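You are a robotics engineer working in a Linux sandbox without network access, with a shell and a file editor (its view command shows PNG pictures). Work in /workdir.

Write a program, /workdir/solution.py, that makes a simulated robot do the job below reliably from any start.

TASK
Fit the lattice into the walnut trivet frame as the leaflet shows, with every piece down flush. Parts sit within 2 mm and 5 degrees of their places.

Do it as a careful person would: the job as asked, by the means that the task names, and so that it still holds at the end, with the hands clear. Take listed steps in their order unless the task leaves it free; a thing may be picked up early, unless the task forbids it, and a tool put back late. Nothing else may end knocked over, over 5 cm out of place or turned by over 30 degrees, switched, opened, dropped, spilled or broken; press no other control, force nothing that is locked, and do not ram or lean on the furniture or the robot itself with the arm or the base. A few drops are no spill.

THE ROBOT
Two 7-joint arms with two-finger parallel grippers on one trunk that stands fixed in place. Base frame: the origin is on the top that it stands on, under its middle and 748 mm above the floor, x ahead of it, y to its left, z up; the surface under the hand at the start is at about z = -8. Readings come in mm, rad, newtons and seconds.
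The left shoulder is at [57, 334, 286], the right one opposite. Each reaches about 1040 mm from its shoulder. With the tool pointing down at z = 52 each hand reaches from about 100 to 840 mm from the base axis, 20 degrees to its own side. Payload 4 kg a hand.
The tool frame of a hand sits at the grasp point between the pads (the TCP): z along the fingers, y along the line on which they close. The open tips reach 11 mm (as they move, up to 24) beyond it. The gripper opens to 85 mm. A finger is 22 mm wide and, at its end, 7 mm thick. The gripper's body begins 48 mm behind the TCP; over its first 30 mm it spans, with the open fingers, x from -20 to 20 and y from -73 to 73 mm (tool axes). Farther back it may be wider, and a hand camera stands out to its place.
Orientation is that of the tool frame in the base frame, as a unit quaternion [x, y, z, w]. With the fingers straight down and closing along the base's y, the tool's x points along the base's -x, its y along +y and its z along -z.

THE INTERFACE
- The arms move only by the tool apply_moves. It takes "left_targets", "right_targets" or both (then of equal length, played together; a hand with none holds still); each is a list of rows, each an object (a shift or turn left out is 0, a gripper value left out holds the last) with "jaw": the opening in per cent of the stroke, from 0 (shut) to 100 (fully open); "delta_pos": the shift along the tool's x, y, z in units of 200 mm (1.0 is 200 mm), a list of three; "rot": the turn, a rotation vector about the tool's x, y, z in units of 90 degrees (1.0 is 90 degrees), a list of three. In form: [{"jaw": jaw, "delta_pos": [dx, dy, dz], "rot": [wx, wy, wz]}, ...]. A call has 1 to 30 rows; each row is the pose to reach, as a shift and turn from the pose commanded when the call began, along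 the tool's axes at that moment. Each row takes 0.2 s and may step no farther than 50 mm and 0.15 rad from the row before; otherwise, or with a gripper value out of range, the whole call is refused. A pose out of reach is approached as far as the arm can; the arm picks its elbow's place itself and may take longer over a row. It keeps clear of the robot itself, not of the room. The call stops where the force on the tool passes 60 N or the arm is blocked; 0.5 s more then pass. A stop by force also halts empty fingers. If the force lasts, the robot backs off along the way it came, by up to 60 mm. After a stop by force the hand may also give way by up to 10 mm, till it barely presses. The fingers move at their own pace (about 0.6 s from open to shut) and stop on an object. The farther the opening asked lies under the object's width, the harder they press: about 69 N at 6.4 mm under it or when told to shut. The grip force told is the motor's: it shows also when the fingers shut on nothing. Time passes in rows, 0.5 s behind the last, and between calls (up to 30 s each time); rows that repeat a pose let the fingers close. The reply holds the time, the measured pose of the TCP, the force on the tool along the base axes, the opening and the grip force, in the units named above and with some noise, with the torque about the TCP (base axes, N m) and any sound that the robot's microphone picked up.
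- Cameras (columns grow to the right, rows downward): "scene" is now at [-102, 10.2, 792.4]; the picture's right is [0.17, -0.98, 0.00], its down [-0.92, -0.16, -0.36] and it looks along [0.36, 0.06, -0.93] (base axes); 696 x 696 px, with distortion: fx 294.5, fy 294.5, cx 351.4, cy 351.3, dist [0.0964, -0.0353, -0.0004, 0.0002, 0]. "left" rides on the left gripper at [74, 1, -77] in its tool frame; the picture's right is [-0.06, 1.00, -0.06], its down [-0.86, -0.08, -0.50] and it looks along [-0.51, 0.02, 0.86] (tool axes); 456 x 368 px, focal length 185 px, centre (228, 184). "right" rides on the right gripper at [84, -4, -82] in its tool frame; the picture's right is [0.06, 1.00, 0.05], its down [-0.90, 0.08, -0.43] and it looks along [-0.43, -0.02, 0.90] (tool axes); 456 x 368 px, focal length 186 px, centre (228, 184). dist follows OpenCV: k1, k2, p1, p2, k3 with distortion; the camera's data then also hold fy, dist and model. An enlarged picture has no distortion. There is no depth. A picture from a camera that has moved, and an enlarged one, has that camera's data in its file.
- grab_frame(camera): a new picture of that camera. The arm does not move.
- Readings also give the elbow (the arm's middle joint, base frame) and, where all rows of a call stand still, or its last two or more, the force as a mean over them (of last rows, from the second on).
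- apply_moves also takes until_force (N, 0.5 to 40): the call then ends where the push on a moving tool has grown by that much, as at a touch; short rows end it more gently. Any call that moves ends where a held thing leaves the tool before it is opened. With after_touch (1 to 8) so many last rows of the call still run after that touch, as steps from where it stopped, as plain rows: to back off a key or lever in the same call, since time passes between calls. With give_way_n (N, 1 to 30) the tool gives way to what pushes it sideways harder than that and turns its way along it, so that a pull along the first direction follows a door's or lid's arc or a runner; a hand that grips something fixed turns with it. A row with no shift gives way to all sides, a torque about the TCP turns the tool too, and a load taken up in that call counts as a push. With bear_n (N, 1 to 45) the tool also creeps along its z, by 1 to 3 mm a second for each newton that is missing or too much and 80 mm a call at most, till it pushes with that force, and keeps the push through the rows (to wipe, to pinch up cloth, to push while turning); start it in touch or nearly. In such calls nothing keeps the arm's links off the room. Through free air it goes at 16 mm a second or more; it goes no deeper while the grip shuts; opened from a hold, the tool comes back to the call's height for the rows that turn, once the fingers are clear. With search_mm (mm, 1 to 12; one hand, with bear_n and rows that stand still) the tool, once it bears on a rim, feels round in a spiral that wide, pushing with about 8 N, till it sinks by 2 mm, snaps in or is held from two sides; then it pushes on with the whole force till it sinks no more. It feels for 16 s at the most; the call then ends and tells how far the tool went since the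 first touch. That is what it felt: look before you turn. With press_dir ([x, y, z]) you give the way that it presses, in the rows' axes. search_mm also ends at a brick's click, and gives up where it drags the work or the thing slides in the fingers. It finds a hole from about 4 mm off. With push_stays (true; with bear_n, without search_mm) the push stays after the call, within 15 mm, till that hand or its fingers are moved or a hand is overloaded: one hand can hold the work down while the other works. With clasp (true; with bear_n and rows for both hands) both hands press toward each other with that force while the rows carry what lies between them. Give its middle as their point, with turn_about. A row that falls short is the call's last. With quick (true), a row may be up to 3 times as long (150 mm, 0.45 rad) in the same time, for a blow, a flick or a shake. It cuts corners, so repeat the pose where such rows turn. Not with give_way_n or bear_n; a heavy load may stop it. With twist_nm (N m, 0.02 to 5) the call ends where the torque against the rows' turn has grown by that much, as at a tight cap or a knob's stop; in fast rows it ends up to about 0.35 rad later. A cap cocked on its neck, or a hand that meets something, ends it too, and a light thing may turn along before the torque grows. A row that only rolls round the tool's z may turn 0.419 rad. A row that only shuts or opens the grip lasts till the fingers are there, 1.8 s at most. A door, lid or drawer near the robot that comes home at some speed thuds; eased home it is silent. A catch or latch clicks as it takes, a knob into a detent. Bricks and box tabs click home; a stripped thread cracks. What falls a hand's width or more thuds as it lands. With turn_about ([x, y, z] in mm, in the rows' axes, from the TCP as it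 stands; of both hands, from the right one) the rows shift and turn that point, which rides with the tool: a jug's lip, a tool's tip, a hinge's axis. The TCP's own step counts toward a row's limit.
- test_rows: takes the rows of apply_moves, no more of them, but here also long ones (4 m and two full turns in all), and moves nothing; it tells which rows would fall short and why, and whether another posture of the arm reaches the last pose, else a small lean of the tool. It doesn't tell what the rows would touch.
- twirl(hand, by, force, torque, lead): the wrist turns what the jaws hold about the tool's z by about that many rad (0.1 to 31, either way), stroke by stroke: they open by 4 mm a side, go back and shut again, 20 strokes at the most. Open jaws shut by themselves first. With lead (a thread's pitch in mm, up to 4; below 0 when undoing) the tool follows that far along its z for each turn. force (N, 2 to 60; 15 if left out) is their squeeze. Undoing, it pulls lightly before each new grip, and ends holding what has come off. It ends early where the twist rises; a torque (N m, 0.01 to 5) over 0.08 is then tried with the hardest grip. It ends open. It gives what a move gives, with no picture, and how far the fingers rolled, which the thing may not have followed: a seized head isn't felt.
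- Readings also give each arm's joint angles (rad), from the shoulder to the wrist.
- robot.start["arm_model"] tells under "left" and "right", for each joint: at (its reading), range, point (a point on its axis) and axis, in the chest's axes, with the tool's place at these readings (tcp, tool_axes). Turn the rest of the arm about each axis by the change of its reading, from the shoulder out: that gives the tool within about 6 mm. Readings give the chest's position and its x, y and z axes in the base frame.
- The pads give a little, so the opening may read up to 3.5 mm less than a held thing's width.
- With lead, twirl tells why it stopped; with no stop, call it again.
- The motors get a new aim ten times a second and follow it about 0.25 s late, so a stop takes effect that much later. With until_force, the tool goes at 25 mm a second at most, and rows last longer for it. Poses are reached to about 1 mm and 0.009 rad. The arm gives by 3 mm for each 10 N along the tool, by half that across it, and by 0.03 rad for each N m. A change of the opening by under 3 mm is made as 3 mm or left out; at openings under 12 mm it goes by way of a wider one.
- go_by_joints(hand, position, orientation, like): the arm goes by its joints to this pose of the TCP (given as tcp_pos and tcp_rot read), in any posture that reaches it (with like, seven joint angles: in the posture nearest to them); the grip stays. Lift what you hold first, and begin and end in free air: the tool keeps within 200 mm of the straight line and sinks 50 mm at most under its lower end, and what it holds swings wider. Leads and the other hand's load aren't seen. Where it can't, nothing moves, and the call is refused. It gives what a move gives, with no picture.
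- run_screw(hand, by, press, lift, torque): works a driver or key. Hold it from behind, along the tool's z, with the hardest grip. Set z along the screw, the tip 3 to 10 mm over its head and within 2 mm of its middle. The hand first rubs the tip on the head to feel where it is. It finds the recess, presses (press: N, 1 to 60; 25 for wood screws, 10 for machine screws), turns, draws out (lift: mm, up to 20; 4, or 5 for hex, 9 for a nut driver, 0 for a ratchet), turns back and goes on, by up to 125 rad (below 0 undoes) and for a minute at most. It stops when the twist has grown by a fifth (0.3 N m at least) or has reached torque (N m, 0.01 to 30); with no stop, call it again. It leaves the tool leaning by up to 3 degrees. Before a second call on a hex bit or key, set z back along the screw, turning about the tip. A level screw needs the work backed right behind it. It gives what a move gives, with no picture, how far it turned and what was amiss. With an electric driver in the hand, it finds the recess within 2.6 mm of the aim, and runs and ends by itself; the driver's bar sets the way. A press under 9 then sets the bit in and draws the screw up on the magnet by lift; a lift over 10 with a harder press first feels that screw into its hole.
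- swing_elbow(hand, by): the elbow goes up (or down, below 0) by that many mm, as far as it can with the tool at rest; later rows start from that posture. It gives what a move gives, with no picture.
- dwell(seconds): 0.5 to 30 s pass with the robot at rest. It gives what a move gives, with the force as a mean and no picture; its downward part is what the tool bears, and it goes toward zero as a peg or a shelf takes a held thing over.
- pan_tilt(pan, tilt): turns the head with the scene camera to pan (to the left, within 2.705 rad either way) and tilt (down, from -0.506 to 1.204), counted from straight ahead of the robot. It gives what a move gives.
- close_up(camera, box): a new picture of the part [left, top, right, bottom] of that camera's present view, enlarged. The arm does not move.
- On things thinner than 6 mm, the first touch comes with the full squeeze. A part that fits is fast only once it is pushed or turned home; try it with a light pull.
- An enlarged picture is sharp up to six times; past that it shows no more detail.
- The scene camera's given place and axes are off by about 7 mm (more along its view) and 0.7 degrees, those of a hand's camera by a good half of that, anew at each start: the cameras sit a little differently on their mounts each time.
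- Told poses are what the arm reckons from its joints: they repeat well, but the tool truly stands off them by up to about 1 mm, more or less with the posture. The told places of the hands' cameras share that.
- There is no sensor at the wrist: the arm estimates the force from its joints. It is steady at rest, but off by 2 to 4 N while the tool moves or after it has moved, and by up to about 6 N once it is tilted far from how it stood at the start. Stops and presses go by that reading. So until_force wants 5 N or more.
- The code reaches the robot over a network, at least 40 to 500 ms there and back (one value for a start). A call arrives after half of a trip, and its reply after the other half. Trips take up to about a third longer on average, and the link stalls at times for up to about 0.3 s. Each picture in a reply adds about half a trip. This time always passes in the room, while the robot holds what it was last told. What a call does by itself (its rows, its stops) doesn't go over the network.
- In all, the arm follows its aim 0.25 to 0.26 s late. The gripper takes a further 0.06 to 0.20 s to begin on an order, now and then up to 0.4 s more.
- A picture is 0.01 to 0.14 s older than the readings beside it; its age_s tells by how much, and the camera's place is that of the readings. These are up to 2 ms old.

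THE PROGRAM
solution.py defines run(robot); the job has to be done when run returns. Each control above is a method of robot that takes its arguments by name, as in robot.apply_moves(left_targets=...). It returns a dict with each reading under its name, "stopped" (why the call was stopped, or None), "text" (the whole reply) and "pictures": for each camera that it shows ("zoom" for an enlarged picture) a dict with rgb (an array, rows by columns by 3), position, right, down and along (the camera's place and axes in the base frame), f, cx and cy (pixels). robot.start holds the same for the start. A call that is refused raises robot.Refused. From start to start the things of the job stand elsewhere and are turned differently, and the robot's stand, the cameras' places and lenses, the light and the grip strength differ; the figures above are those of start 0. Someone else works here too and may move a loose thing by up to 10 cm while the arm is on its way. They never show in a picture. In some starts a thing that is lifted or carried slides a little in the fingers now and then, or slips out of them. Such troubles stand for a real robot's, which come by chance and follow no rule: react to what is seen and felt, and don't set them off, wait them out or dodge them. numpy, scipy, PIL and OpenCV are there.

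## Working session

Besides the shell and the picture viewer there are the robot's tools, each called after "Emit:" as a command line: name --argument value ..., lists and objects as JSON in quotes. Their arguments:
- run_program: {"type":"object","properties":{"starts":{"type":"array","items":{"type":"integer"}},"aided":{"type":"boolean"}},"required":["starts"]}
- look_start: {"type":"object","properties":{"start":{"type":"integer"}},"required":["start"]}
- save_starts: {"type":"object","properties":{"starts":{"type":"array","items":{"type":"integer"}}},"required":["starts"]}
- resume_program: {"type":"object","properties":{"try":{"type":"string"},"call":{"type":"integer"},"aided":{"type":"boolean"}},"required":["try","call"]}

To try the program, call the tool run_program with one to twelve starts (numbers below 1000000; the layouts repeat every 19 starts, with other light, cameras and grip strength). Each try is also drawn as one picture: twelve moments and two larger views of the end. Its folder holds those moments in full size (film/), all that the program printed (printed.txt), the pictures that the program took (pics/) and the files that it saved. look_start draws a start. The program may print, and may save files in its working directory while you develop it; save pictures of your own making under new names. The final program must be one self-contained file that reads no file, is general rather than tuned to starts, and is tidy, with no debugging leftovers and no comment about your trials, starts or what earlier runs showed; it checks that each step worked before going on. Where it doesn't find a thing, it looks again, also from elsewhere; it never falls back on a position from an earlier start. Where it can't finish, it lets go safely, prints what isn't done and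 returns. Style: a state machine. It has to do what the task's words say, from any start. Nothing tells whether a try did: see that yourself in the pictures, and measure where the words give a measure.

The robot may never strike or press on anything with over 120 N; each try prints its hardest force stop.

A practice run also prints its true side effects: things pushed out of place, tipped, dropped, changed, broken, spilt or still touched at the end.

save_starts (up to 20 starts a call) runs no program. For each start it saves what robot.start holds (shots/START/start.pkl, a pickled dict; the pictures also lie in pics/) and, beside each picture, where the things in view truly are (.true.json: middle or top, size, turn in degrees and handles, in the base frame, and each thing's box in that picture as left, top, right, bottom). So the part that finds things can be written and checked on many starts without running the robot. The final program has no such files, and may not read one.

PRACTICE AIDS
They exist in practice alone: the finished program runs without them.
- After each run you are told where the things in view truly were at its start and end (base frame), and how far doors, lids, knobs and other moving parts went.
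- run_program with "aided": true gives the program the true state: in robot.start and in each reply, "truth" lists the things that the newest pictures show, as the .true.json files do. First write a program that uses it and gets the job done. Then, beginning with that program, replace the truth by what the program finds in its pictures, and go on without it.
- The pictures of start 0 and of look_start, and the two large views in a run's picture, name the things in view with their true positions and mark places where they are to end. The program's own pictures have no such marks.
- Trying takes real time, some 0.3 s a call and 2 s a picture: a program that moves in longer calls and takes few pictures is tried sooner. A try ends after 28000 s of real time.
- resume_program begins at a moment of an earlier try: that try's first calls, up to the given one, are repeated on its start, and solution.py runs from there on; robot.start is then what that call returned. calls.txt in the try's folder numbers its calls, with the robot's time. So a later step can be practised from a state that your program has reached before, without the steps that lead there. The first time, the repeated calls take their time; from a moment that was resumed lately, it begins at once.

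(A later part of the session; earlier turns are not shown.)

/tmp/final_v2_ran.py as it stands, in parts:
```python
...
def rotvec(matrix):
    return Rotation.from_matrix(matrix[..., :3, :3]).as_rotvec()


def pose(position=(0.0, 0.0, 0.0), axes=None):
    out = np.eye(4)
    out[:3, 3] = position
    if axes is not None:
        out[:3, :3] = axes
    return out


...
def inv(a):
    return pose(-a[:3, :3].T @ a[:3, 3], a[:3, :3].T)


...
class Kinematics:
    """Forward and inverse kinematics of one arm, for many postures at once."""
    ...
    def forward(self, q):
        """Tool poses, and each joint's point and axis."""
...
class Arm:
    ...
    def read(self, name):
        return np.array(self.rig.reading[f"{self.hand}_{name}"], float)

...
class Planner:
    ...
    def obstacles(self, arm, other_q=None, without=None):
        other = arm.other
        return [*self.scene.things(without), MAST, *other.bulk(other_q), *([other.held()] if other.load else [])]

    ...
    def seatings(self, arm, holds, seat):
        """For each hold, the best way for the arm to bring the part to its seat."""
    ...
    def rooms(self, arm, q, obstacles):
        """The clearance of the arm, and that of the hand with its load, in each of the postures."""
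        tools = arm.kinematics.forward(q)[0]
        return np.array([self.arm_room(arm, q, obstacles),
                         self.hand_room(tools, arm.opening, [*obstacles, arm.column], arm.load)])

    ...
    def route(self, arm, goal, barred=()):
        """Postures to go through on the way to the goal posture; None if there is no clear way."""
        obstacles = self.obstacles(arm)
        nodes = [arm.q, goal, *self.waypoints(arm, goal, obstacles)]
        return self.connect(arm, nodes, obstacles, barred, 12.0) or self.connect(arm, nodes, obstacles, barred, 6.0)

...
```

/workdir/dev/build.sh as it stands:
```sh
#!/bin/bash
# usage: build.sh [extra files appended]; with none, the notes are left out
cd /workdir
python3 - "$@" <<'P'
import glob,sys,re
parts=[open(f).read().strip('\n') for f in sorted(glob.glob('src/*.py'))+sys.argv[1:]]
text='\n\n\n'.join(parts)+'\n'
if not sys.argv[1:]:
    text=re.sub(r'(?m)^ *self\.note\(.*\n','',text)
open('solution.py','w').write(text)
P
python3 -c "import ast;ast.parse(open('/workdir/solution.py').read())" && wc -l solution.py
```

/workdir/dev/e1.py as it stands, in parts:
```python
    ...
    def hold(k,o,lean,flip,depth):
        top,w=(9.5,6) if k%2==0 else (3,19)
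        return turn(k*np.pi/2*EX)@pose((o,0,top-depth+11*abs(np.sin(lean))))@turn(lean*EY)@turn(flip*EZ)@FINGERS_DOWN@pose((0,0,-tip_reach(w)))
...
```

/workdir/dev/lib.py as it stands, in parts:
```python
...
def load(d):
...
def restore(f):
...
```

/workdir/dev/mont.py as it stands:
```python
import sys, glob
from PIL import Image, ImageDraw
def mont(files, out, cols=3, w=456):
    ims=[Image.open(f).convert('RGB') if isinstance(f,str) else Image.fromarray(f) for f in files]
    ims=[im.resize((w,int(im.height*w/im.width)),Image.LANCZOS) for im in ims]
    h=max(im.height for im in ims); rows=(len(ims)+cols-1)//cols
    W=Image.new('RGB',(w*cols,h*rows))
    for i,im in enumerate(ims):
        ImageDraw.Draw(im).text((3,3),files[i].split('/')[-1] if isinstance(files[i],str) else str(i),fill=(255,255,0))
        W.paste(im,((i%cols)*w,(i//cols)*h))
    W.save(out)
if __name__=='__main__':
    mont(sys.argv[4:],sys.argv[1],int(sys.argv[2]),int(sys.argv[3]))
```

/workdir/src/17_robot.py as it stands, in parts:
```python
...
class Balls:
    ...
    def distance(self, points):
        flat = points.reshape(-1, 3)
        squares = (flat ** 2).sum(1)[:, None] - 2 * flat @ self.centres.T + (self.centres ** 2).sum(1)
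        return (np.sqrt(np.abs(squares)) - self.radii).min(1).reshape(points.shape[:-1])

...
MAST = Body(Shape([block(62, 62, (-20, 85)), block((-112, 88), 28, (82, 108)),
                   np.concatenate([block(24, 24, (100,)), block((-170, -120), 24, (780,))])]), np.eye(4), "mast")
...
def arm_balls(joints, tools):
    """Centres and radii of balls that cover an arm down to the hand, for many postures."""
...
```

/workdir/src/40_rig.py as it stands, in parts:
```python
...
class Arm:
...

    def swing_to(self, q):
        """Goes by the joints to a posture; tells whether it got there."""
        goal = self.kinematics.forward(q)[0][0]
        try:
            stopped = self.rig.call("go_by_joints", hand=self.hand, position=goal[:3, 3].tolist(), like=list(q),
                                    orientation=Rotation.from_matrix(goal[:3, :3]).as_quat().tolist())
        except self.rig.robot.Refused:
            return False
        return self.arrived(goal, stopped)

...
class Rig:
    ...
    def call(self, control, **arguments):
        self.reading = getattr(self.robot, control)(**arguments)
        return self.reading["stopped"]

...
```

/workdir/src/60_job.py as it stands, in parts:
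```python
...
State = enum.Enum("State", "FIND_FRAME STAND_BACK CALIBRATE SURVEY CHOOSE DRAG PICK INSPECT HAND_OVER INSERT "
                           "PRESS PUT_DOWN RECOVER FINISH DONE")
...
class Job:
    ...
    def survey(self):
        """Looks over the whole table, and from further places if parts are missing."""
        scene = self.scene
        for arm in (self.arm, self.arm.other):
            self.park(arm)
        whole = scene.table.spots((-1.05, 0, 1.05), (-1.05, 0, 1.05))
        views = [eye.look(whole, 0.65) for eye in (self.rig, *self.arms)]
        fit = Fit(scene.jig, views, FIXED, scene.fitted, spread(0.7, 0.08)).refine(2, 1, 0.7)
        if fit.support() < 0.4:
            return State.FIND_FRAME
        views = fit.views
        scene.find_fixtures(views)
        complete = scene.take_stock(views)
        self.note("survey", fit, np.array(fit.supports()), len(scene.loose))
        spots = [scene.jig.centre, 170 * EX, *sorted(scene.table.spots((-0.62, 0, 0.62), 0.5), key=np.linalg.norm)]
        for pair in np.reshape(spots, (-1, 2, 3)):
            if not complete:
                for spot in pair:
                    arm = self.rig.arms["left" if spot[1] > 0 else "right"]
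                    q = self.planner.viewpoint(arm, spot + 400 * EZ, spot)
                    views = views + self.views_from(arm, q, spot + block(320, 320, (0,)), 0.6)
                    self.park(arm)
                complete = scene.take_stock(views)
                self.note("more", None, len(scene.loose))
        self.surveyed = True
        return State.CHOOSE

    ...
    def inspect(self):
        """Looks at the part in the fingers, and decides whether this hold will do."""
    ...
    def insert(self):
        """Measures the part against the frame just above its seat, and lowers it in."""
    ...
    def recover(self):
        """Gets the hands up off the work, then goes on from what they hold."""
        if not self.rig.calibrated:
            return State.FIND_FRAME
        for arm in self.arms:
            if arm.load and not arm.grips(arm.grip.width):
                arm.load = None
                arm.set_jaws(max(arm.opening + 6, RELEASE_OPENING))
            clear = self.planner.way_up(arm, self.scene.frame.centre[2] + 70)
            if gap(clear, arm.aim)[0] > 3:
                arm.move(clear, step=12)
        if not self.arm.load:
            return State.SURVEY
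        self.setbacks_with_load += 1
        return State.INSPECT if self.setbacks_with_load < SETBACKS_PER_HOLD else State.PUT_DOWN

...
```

View /tmp/m.jpg

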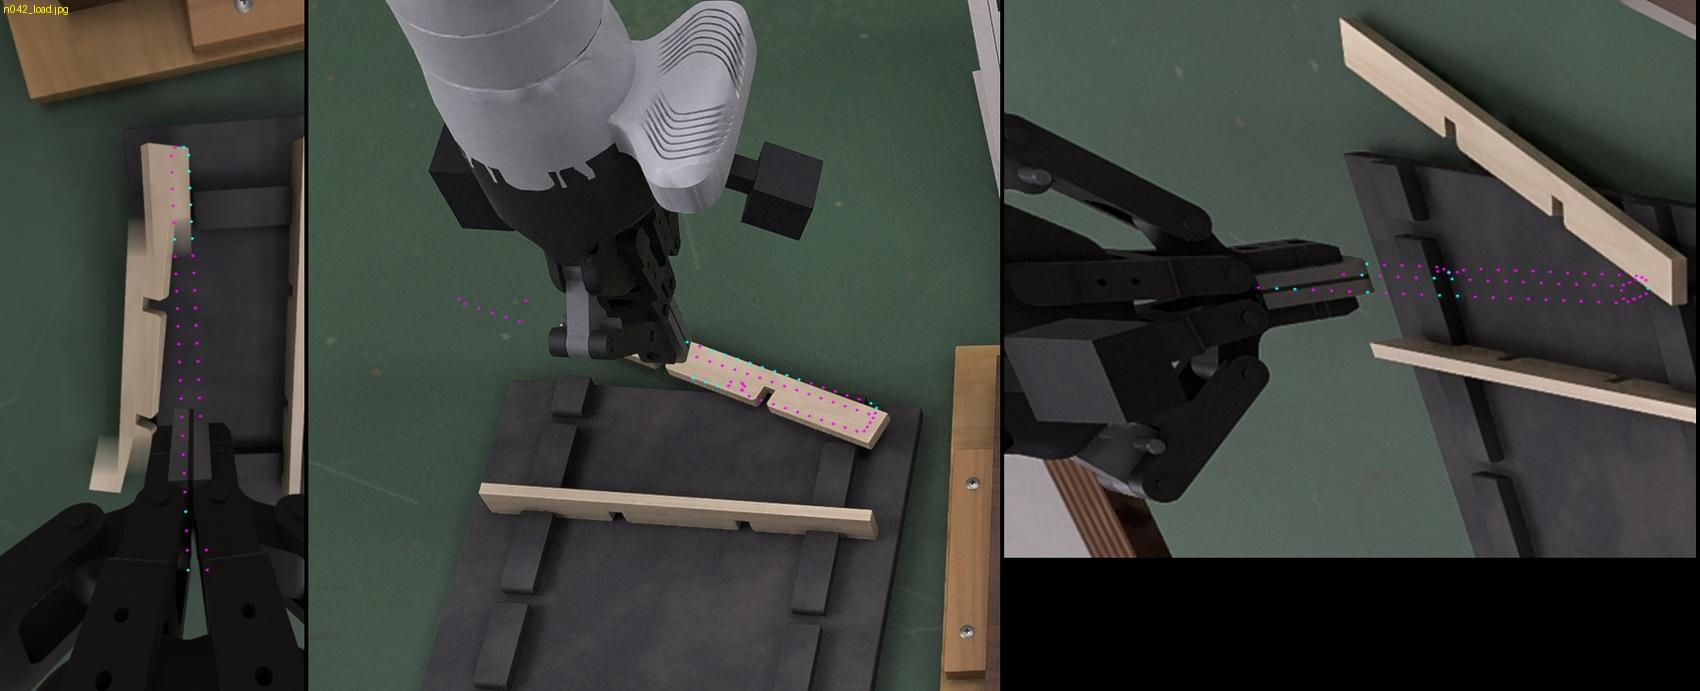

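```bash
cd /workdir && cat > /tmp/r.py <<'E'
exec(open('/workdir/dev/lib.py').read())
job,D=restore('runs/032_start30019/n117_load.pkl'); arm=job.arm
print(arm.hand, arm.q, arm.tool)
way=job.planner.seatings(arm,[arm.grip],job.seat)[0]
print(way.cost, way.q, arm.kinematics.forward(way.q)[0][0])
barred=[]
for i in range(4):
    r=job.planner.route(arm,way.q,barred)
    if not r: break
    qs=np.linspace(arm.q,r[0],12); T=arm.kinematics.forward(qs)[0]
    print(len(r), r[0], 'tcp', T[-1,:3,3], 'tilt', np.degrees(np.arccos(-T[:,2,2])).round(), 'rooms', job.planner.rooms(arm,qs,job.planner.obstacles(arm)).round()[0])
    barred.append((arm.q,r[0]))
print(arm.kinematics.limits)
tools,joints,_=arm.kinematics.forward(arm.q); print(joints)
c,r=arm_balls(joints,tools); print((MAST.distance(c[0])-r).round())
E
python3 /tmp/r.py; python3 dev/mont.py /tmp/m.jpg 2 800 runs/032_start30019/film/09* runs/032_start30019/n117_load.jpg; sed -n 1,34p src/17_robot.py
```

```text
right [ 0.76  0.81 -0.05  1.69 -1.8   0.32 -2.53] [[ -0.96   0.21   0.2  467.7 ]
 [  0.29   0.67   0.68 234.  ]
 [  0.01   0.71  -0.7  109.4 ]
 [  0.     0.     0.     1.  ]]
0.4815296477471077 [ 1.03  0.75  0.    1.47 -0.07  1.17 -0.19] [[  0.68   0.72  -0.18 281.7 ]
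 [  0.69  -0.7   -0.17  75.25]
 [ -0.25  -0.01  -0.97 105.2 ]
 [  0.     0.     0.     1.  ]]
1 [ 1.03  0.75  0.    1.47 -0.07  1.17 -0.19] tcp [281.7   75.25 105.2 ] tilt [46. 46. 46. 45. 43. 39. 35. 30. 25. 20. 16. 14.] rooms [30. 30. 30. 30. 30. 30. 30. 30. 30. 30. 30. 30.]
2 [ 0.91  0.73 -0.    1.56 -0.9   0.8  -1.43] tcp [285.08 241.98 147.9 ] tilt [46. 46. 47. 47. 47. 47. 46. 45. 43. 42. 40. 37.] rooms [30. 30. 30. 30. 30. 30. 30. 30. 30. 30. 30. 30.]
2 [ 0.93  0.65  0.04  1.51 -0.84  0.89 -1.54] tcp [285.08 241.98 197.9 ] tilt [46. 47. 48. 49. 49. 49. 48. 47. 45. 43. 40. 37.] rooms [30. 30. 30. 30. 30. 30. 30. 30. 30. 30. 30. 30.]
2 [ 0.83  0.84  0.02  1.42 -0.88  0.87 -1.39] tcp [345.08 241.98 117.9 ] tilt [46. 47. 47. 48. 48. 47. 47. 45. 44. 42. 40. 37.] rooms [30. 30. 30. 30. 30. 30. 30. 30. 30. 30. 30. 30.]
[[-3.05  3.05]
 [-2.2   2.2 ]
 [-3.05  3.05]
 [ 0.03  2.53]
 [-3.05  3.05]
 [-2.04  2.04]
 [-3.05  3.05]]
[[[  60.07 -330.01  157.4 ]
  [  63.72 -333.89  285.7 ]
  [ 178.56 -233.91  431.05]
  [ 284.36 -124.89  576.69]
  [ 363.25  -25.89  410.95]
  [ 405.76   22.24  326.71]
  [ 439.52  136.86  209.47]]]
[216. 217. 217. 218. 216. 209. 200. 200. 176. 192. 178. 163. 196. 222. 251. 283. 283. 301. 322. 298. 256. 246. 260. 260. 271. 287. 301.]
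# ---------------------------------------------------------------- the robot's own bulk

@dataclass(eq=False)
class Balls:
    centres: np.ndarray
    radii: np.ndarray

    def corners(self, margin=0.0):
        reach = self.radii[:, None] + margin
        return block(*zip((self.centres - reach).min(0), (self.centres + reach).max(0)))

    def distance(self, points):
        flat = points.reshape(-1, 3)
        squares = (flat ** 2).sum(1)[:, None] - 2 * flat @ self.centres.T + (self.centres ** 2).sum(1)
        return (np.sqrt(np.abs(squares)) - self.radii).min(1).reshape(points.shape[:-1])

    def hides(self, points, eye):
        rays, centres = points - eye, self.centres - eye
        along = np.clip(unit(rays) @ centres.T, 0, np.linalg.norm(rays, axis=1)[:, None])
        return (np.linalg.norm(along[..., None] * unit(rays)[:, None] - centres, axis=2) < self.radii).any(1)

    def paint(self, view, image, value):
        directions = unit(block((-1, -0.4, 0.4, 1), (-1, -0.4, 0.4, 1), (-1, -0.4, 0.4, 1)))
        for centre, radius in zip(self.centres, self.radii):
            pixels, depth = view.project(centre + radius * directions)
            if depth.min() > 5:
                cv2.fillConvexPoly(image, cv2.convexHull(np.int32(pixels)), value)


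MAST = Body(Shape([block(62, 62, (-20, 85)), block((-112, 88), 28, (82, 108)),
                   np.concatenate([block(24, 24, (100,)), block((-170, -120), 24, (780,))])]), np.eye(4), "mast")
ARM_FEET = Body(Shape([block((4, 116), (side * 274, side * 386), (-20, 3)) for side in (1, -1)]), np.eye(4), "foot")
FULL_OPENING = 85.0
PAD_HALF = 11.0
```

```bash
cd /workdir && awk '$2>1078 && $2<1112' runs/032_start30019/calls.txt | cut -c1-80 | head -50; python3 - <<'E'
import pickle
S=pickle.load(open('/workdir/runs/032_start30019/start.pkl','rb'))
S={k:v for k,v in S.items() if k not in('pictures','text')}
open('/workdir/dev/refuse2.py','w').write("import pickle\nSTART=%r\n"%pickle.dumps(S)+'''
def run(robot):
    np.set_printoptions(precision=2, suppress=True)
    rd = [robot.dwell(seconds=0.5)]
    S = pickle.loads(START); K = Kinematics(S, 'right')
    now = lambda: np.array(rd[0]['right_joint angles'])
    def go(q, tag):
        T = K.forward(q)[0][0]
        try:
            rd[0] = robot.go_by_joints(hand='right', position=T[:3, 3].tolist(), like=list(q), orientation=Rotation.from_matrix(T[:3, :3]).as_quat().tolist()); ok = 1
        except robot.Refused as e:
            ok = 0
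        print(tag, ok, now(), rd[0]['right_gripper_width']); return ok
    q0 = now(); q1 = np.array([1.03, 0.75, 0., 1.47, -0.07, 1.17, -0.19])
    for t in (1, .5, .25, .1, .03):
        if go(q0 + t * (q1 - q0), t): go(q0, 'back')
    def rows(q):
        n = int(np.abs(q - now()) @ (2.5, 2.5, 1.5, 1.5, 1, 1, 1) / 0.1) + 2
        path = K.forward(np.linspace(now(), q, n))[0][1:]
        aim = pose(rd[0]['right_tcp_pos'], Rotation.from_quat(rd[0]['right_tcp_rot']).as_matrix())
        for first in range(0, len(path), 30):
            leg = path[first:first + 30]
            rd[0] = robot.apply_moves(right_targets=[{"delta_pos": (row[:3, 3] / 200).tolist(), "rot": (rotvec(row) / (np.pi / 2)).tolist()} for row in inv(aim) @ leg])
            aim = leg[-1]; print('rows', n, rd[0]['stopped'], now(), q, rd[0]['clock'])
    rows(q1); go(q1, 'settle'); go(q0, 'reverse'); rows(q0); go(q0, 'settle')
''')
E
dev/build.sh dev/refuse2.py
```

```text
786 1080.5 s go_by_joints
787 1082.2 s apply_moves
788 1082.4 s close_up
789 1082.7 s close_up
790 1083.0 s close_up
791 1083.3 s close_up
792 1084.9 s close_up
793 1085.2 s close_up
794 1085.5 s close_up
795 1085.8 s close_up
796 1087.4 s close_up
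797 1087.7 s close_up
798 1088.0 s close_up
799 1088.3 s close_up
800 1092.0 s go_by_joints
801 1094.2 s go_by_joints
802 1098.7 s go_by_joints
803 1101.3 s go_by_joints
804 1106.4 s apply_moves
805 1107.7 s apply_moves
806 1109.6 s apply_moves
2121 solution.py
```

Emit:
resume_program --try "032_start30019" --call 787

```text
start 30019: the program ran to its end; ended at 1120 s after 16 calls; force stops 0; side effects: none; picture: runs/033_start30019/film.png
truly, at the start (base frame, mm): long lattice strip middle [115.0, 109.0, 1.0], turned 24.0 degrees; long lattice strip middle [319.0, 335.0, 9.0], turned 84.0 degrees; long lattice strip middle [361.0, 260.0, 9.0], turned 85.0 degrees; long lattice strip middle [411.0, 256.0, 9.0], turned 85.0 degrees; cherry corner brace middle [123.0, -225.0, 1.0], turned 106.0 degrees; cherry corner brace middle [339.0, -435.0, 1.0], turned -26.0 degrees; cherry corner brace middle [235.0, -404.0, -6.0], turned -79.0 degrees; cherry corner brace middle [428.0, -199.0, -6.0], turned -49.0 degrees; red notched brace middle [355.0, -148.0, -6.0], turned 1.0 degrees; red notched brace middle [373.0, -322.0, 9.0], turned 91.0 degrees; trivet leaflet middle [601.0, -85.0, 121.0], turned -78.0 degrees; walnut trivet frame middle [334.0, 5.0, 15.0], turned -89.0 degrees; strip holder middle [337.0, 263.0, -1.0], turned -95.0 degrees; brace holder middle [318.0, -271.0, -1.0], turned -89.0 degrees
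truly, at the end (base frame, mm): long lattice strip middle [365.0, 5.0, 17.0], turned -90.0 degrees; long lattice strip middle [304.0, 4.0, 17.0], turned 91.0 degrees; long lattice strip middle [334.0, 36.0, 17.0], turned -179.0 degrees; long lattice strip middle [335.0, -26.0, 17.0], turned 1.0 degrees; cherry corner brace middle [396.0, -57.0, 17.0], turned -135.0 degrees; cherry corner brace middle [396.0, 67.0, 17.0], turned -45.0 degrees; cherry corner brace middle [235.0, -404.0, -6.0], turned -78.0 degrees; cherry corner brace middle [234.0, 261.0, 3.0], turned 162.0 degrees; red notched brace middle [335.0, 5.0, 17.0], turned -135.0 degrees; red notched brace middle [335.0, 5.0, 17.0], turned 135.0 degrees; strip holder middle [337.0, 263.0, -1.0], turned -96.0 degrees; walnut trivet frame middle [334.0, 5.0, 15.0], turned -89.0 degrees; trivet leaflet middle [601.0, -85.0, 121.0], turned -78.0 degrees
1 0 [ 0.76  0.81 -0.05  1.69 -1.8   0.32 -2.53] 6.0
0.5 0 [ 0.76  0.81 -0.05  1.69 -1.8   0.32 -2.53] 6.0
0.25 1 [ 0.81  0.8  -0.06  1.63 -1.34  0.53 -1.96] 6.0
back 1 [ 0.73  0.81 -0.1   1.68 -1.78  0.29 -2.53] 6.0
0.1 1 [ 0.77  0.8  -0.07  1.66 -1.61  0.39 -2.3 ] 6.0
back 1 [ 0.74  0.81 -0.09  1.69 -1.82  0.3  -2.5 ] 6.0
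0.03 1 [ 0.74  0.81 -0.09  1.68 -1.74  0.33 -2.44] 6.0
back 1 [ 0.72  0.81 -0.1   1.69 -1.8   0.3  -2.5 ] 6.0
rows 65 None [ 0.85  0.79 -0.09  1.58 -0.96  0.69 -1.45] [ 1.03  0.75  0.    1.47 -0.07  1.17 -0.19] 1103.3
rows 65 stopped in row 7 (right hand): the held thing left the tool; the commanded pose is now the measured one [ 0.86  0.78 -0.1   1.56 -0.77  0.77 -1.23] [ 1.03  0.75  0.    1.47 -0.07  1.17 -0.19] 1105.2
rows 65 None [ 0.85  0.79 -0.13  1.52 -0.67  0.89 -1.1 ] [ 1.03  0.75  0.    1.47 -0.07  1.17 -0.19] 1106.7
settle 1 [ 1.02  0.75 -0.01  1.46 -0.06  1.18 -0.2 ] 0.0
reverse 1 [ 0.73  0.81 -0.1   1.68 -1.8   0.29 -2.51] 0.0
rows 4 None [ 0.72  0.81 -0.11  1.68 -1.8   0.3  -2.51] [ 0.76  0.81 -0.05  1.69 -1.8   0.32 -2.53] 1119.0
settle 1 [ 0.73  0.81 -0.09  1.68 -1.8   0.3  -2.52] 0.0
```

```bash
cd /workdir && python3 - <<'E'
s=open('dev/refuse2.py').read()
s=s[:s.index("    for t in (1, .5")]+'''
    def halve(q, n=3):
        return go(q, n) or (n > 0 and halve((now() + q) / 2, n - 1) and halve(q, n - 1))
    for q in (q1, q0, q1):
        print('result', halve(q), rd[0]['clock'], rd[0]['stopped'])
'''
open('dev/refuse2.py','w').write(s)
E
dev/build.sh dev/refuse2.py
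```

```text
2115 solution.py
```

Emit:
resume_program --try "032_start30019" --call 787

```text
start 30019: the program ran to its end; ended at 1119 s after 16 calls; force stops 0; side effects: trivet brace is still touched; picture: runs/034_start30019/film.png
truly, at the start (base frame, mm): long lattice strip middle [115.0, 109.0, 1.0], turned 24.0 degrees; long lattice strip middle [319.0, 335.0, 9.0], turned 84.0 degrees; long lattice strip middle [361.0, 260.0, 9.0], turned 85.0 degrees; long lattice strip middle [411.0, 256.0, 9.0], turned 85.0 degrees; cherry corner brace middle [123.0, -225.0, 1.0], turned 106.0 degrees; cherry corner brace middle [339.0, -435.0, 1.0], turned -26.0 degrees; cherry corner brace middle [235.0, -404.0, -6.0], turned -79.0 degrees; cherry corner brace middle [428.0, -199.0, -6.0], turned -49.0 degrees; red notched brace middle [355.0, -148.0, -6.0], turned 1.0 degrees; red notched brace middle [373.0, -322.0, 9.0], turned 91.0 degrees; trivet leaflet middle [601.0, -85.0, 121.0], turned -78.0 degrees; walnut trivet frame middle [334.0, 5.0, 15.0], turned -89.0 degrees; strip holder middle [337.0, 263.0, -1.0], turned -95.0 degrees; brace holder middle [318.0, -271.0, -1.0], turned -89.0 degrees
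truly, at the end (base frame, mm): long lattice strip middle [365.0, 5.0, 17.0], turned -90.0 degrees; long lattice strip middle [304.0, 4.0, 17.0], turned 91.0 degrees; long lattice strip middle [334.0, 36.0, 17.0], turned -179.0 degrees; long lattice strip middle [335.0, -26.0, 17.0], turned 1.0 degrees; cherry corner brace middle [396.0, -57.0, 17.0], turned -135.0 degrees; cherry corner brace middle [396.0, 67.0, 17.0], turned -45.0 degrees; cherry corner brace middle [235.0, -404.0, -6.0], turned -78.0 degrees; cherry corner brace middle [270.0, 68.0, 78.0], turned -134.0 degrees; red notched brace middle [335.0, 5.0, 17.0], turned -135.0 degrees; red notched brace middle [335.0, 5.0, 17.0], turned 135.0 degrees; walnut trivet frame middle [334.0, 5.0, 15.0], turned -89.0 degrees; strip holder middle [337.0, 263.0, -1.0], turned -96.0 degrees; trivet leaflet middle [601.0, -85.0, 121.0], turned -78.0 degrees; brace holder middle [316.0, -271.0, -1.0], turned -89.0 degrees
3 0 [ 0.76  0.81 -0.05  1.69 -1.8   0.32 -2.53] 6.0
2 0 [ 0.76  0.81 -0.05  1.69 -1.8   0.32 -2.53] 6.0
1 1 [ 0.81  0.8  -0.06  1.63 -1.34  0.53 -1.97] 6.0
1 1 [ 0.88  0.78 -0.04  1.57 -0.92  0.74 -1.37] 6.0
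2 1 [ 1.01  0.75 -0.03  1.46 -0.05  1.17 -0.21] 6.0
result 1 1095.3 None
3 0 [ 1.01  0.75 -0.03  1.46 -0.05  1.17 -0.21] 6.0
2 1 [ 0.89  0.78 -0.04  1.57 -0.92  0.75 -1.38] 6.0
2 0 [ 0.89  0.78 -0.04  1.57 -0.92  0.75 -1.38] 6.0
1 1 [ 0.83  0.79 -0.04  1.63 -1.36  0.54 -1.97] 6.0
1 1 [ 0.74  0.81 -0.08  1.69 -1.81  0.3  -2.5 ] 6.0
result 1 1107.2 None
3 0 [ 0.74  0.81 -0.08  1.69 -1.81  0.3  -2.5 ] 6.0
2 0 [ 0.74  0.81 -0.08  1.69 -1.81  0.3  -2.5 ] 6.0
1 1 [ 0.8   0.8  -0.07  1.63 -1.37  0.52 -1.93] 6.0
1 1 [ 0.88  0.78 -0.06  1.58 -0.93  0.73 -1.35] 6.0
2 1 [ 1.01  0.75 -0.04  1.47 -0.05  1.17 -0.21] 6.0
result 1 1119.2 None
```

```bash
cd /workdir && python3 - <<'E'
import sys; sys.path.insert(0,'dev')
from ed import *
import inspect; print(inspect.getsource(sub))
E
python3 - <<'E'
def sub(f,a,b):
    s=open(f).read(); assert s.count(a)==1,(f,a); open(f,'w').write(s.replace(a,b))
sub('/workdir/src/40_rig.py','''    def swing_to(self, q):
        """Goes by the joints to a posture; tells whether it got there."""
''','''    def swing_to(self, q, halvings=3):
        """Goes by the joints to a posture, in shorter swings if one won't do; tells whether it got there."""
''')
sub('/workdir/src/40_rig.py','''        except self.rig.robot.Refused:
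            return False
''','''        except self.rig.robot.Refused:
            return halvings > 0 and all(self.swing_to(via, halvings - 1) for via in ((self.q + q) / 2, q))
''')
sub('/workdir/src/60_job.py','''            return State.FIND_FRAME
        for arm in self.arms:
            if arm.load and not''','''            return State.FIND_FRAME
        self.rig.call("dwell", seconds=0.5)
        for arm in self.arms:
            if arm.load and not''')
sub('/workdir/src/60_job.py','''"""Gets the hands up off the work, then goes on from what they hold."""''','''"""Takes a fresh reading, gets the hands up off the work, then goes on from what they hold."""''')
E
dev/build.sh dev/trace.py; python3 -c "
for s in (50006,50025,50013,50014,50015,50016,50017,50020,50023,50024,50022,50010): print(s,s%19,end='; ')"
```

```text
def sub(f,a,b):
    f='/workdir/src/'+f
    s=open(f).read(); assert s.count(a)==1,(f,a,s.count(a)); open(f,'w').write(s.replace(a,b))

2164 solution.py
50006 17; 50025 17; 50013 5; 50014 6; 50015 7; 50016 8; 50017 9; 50020 12; 50023 15; 50024 16; 50022 14; 50010 2; 
```

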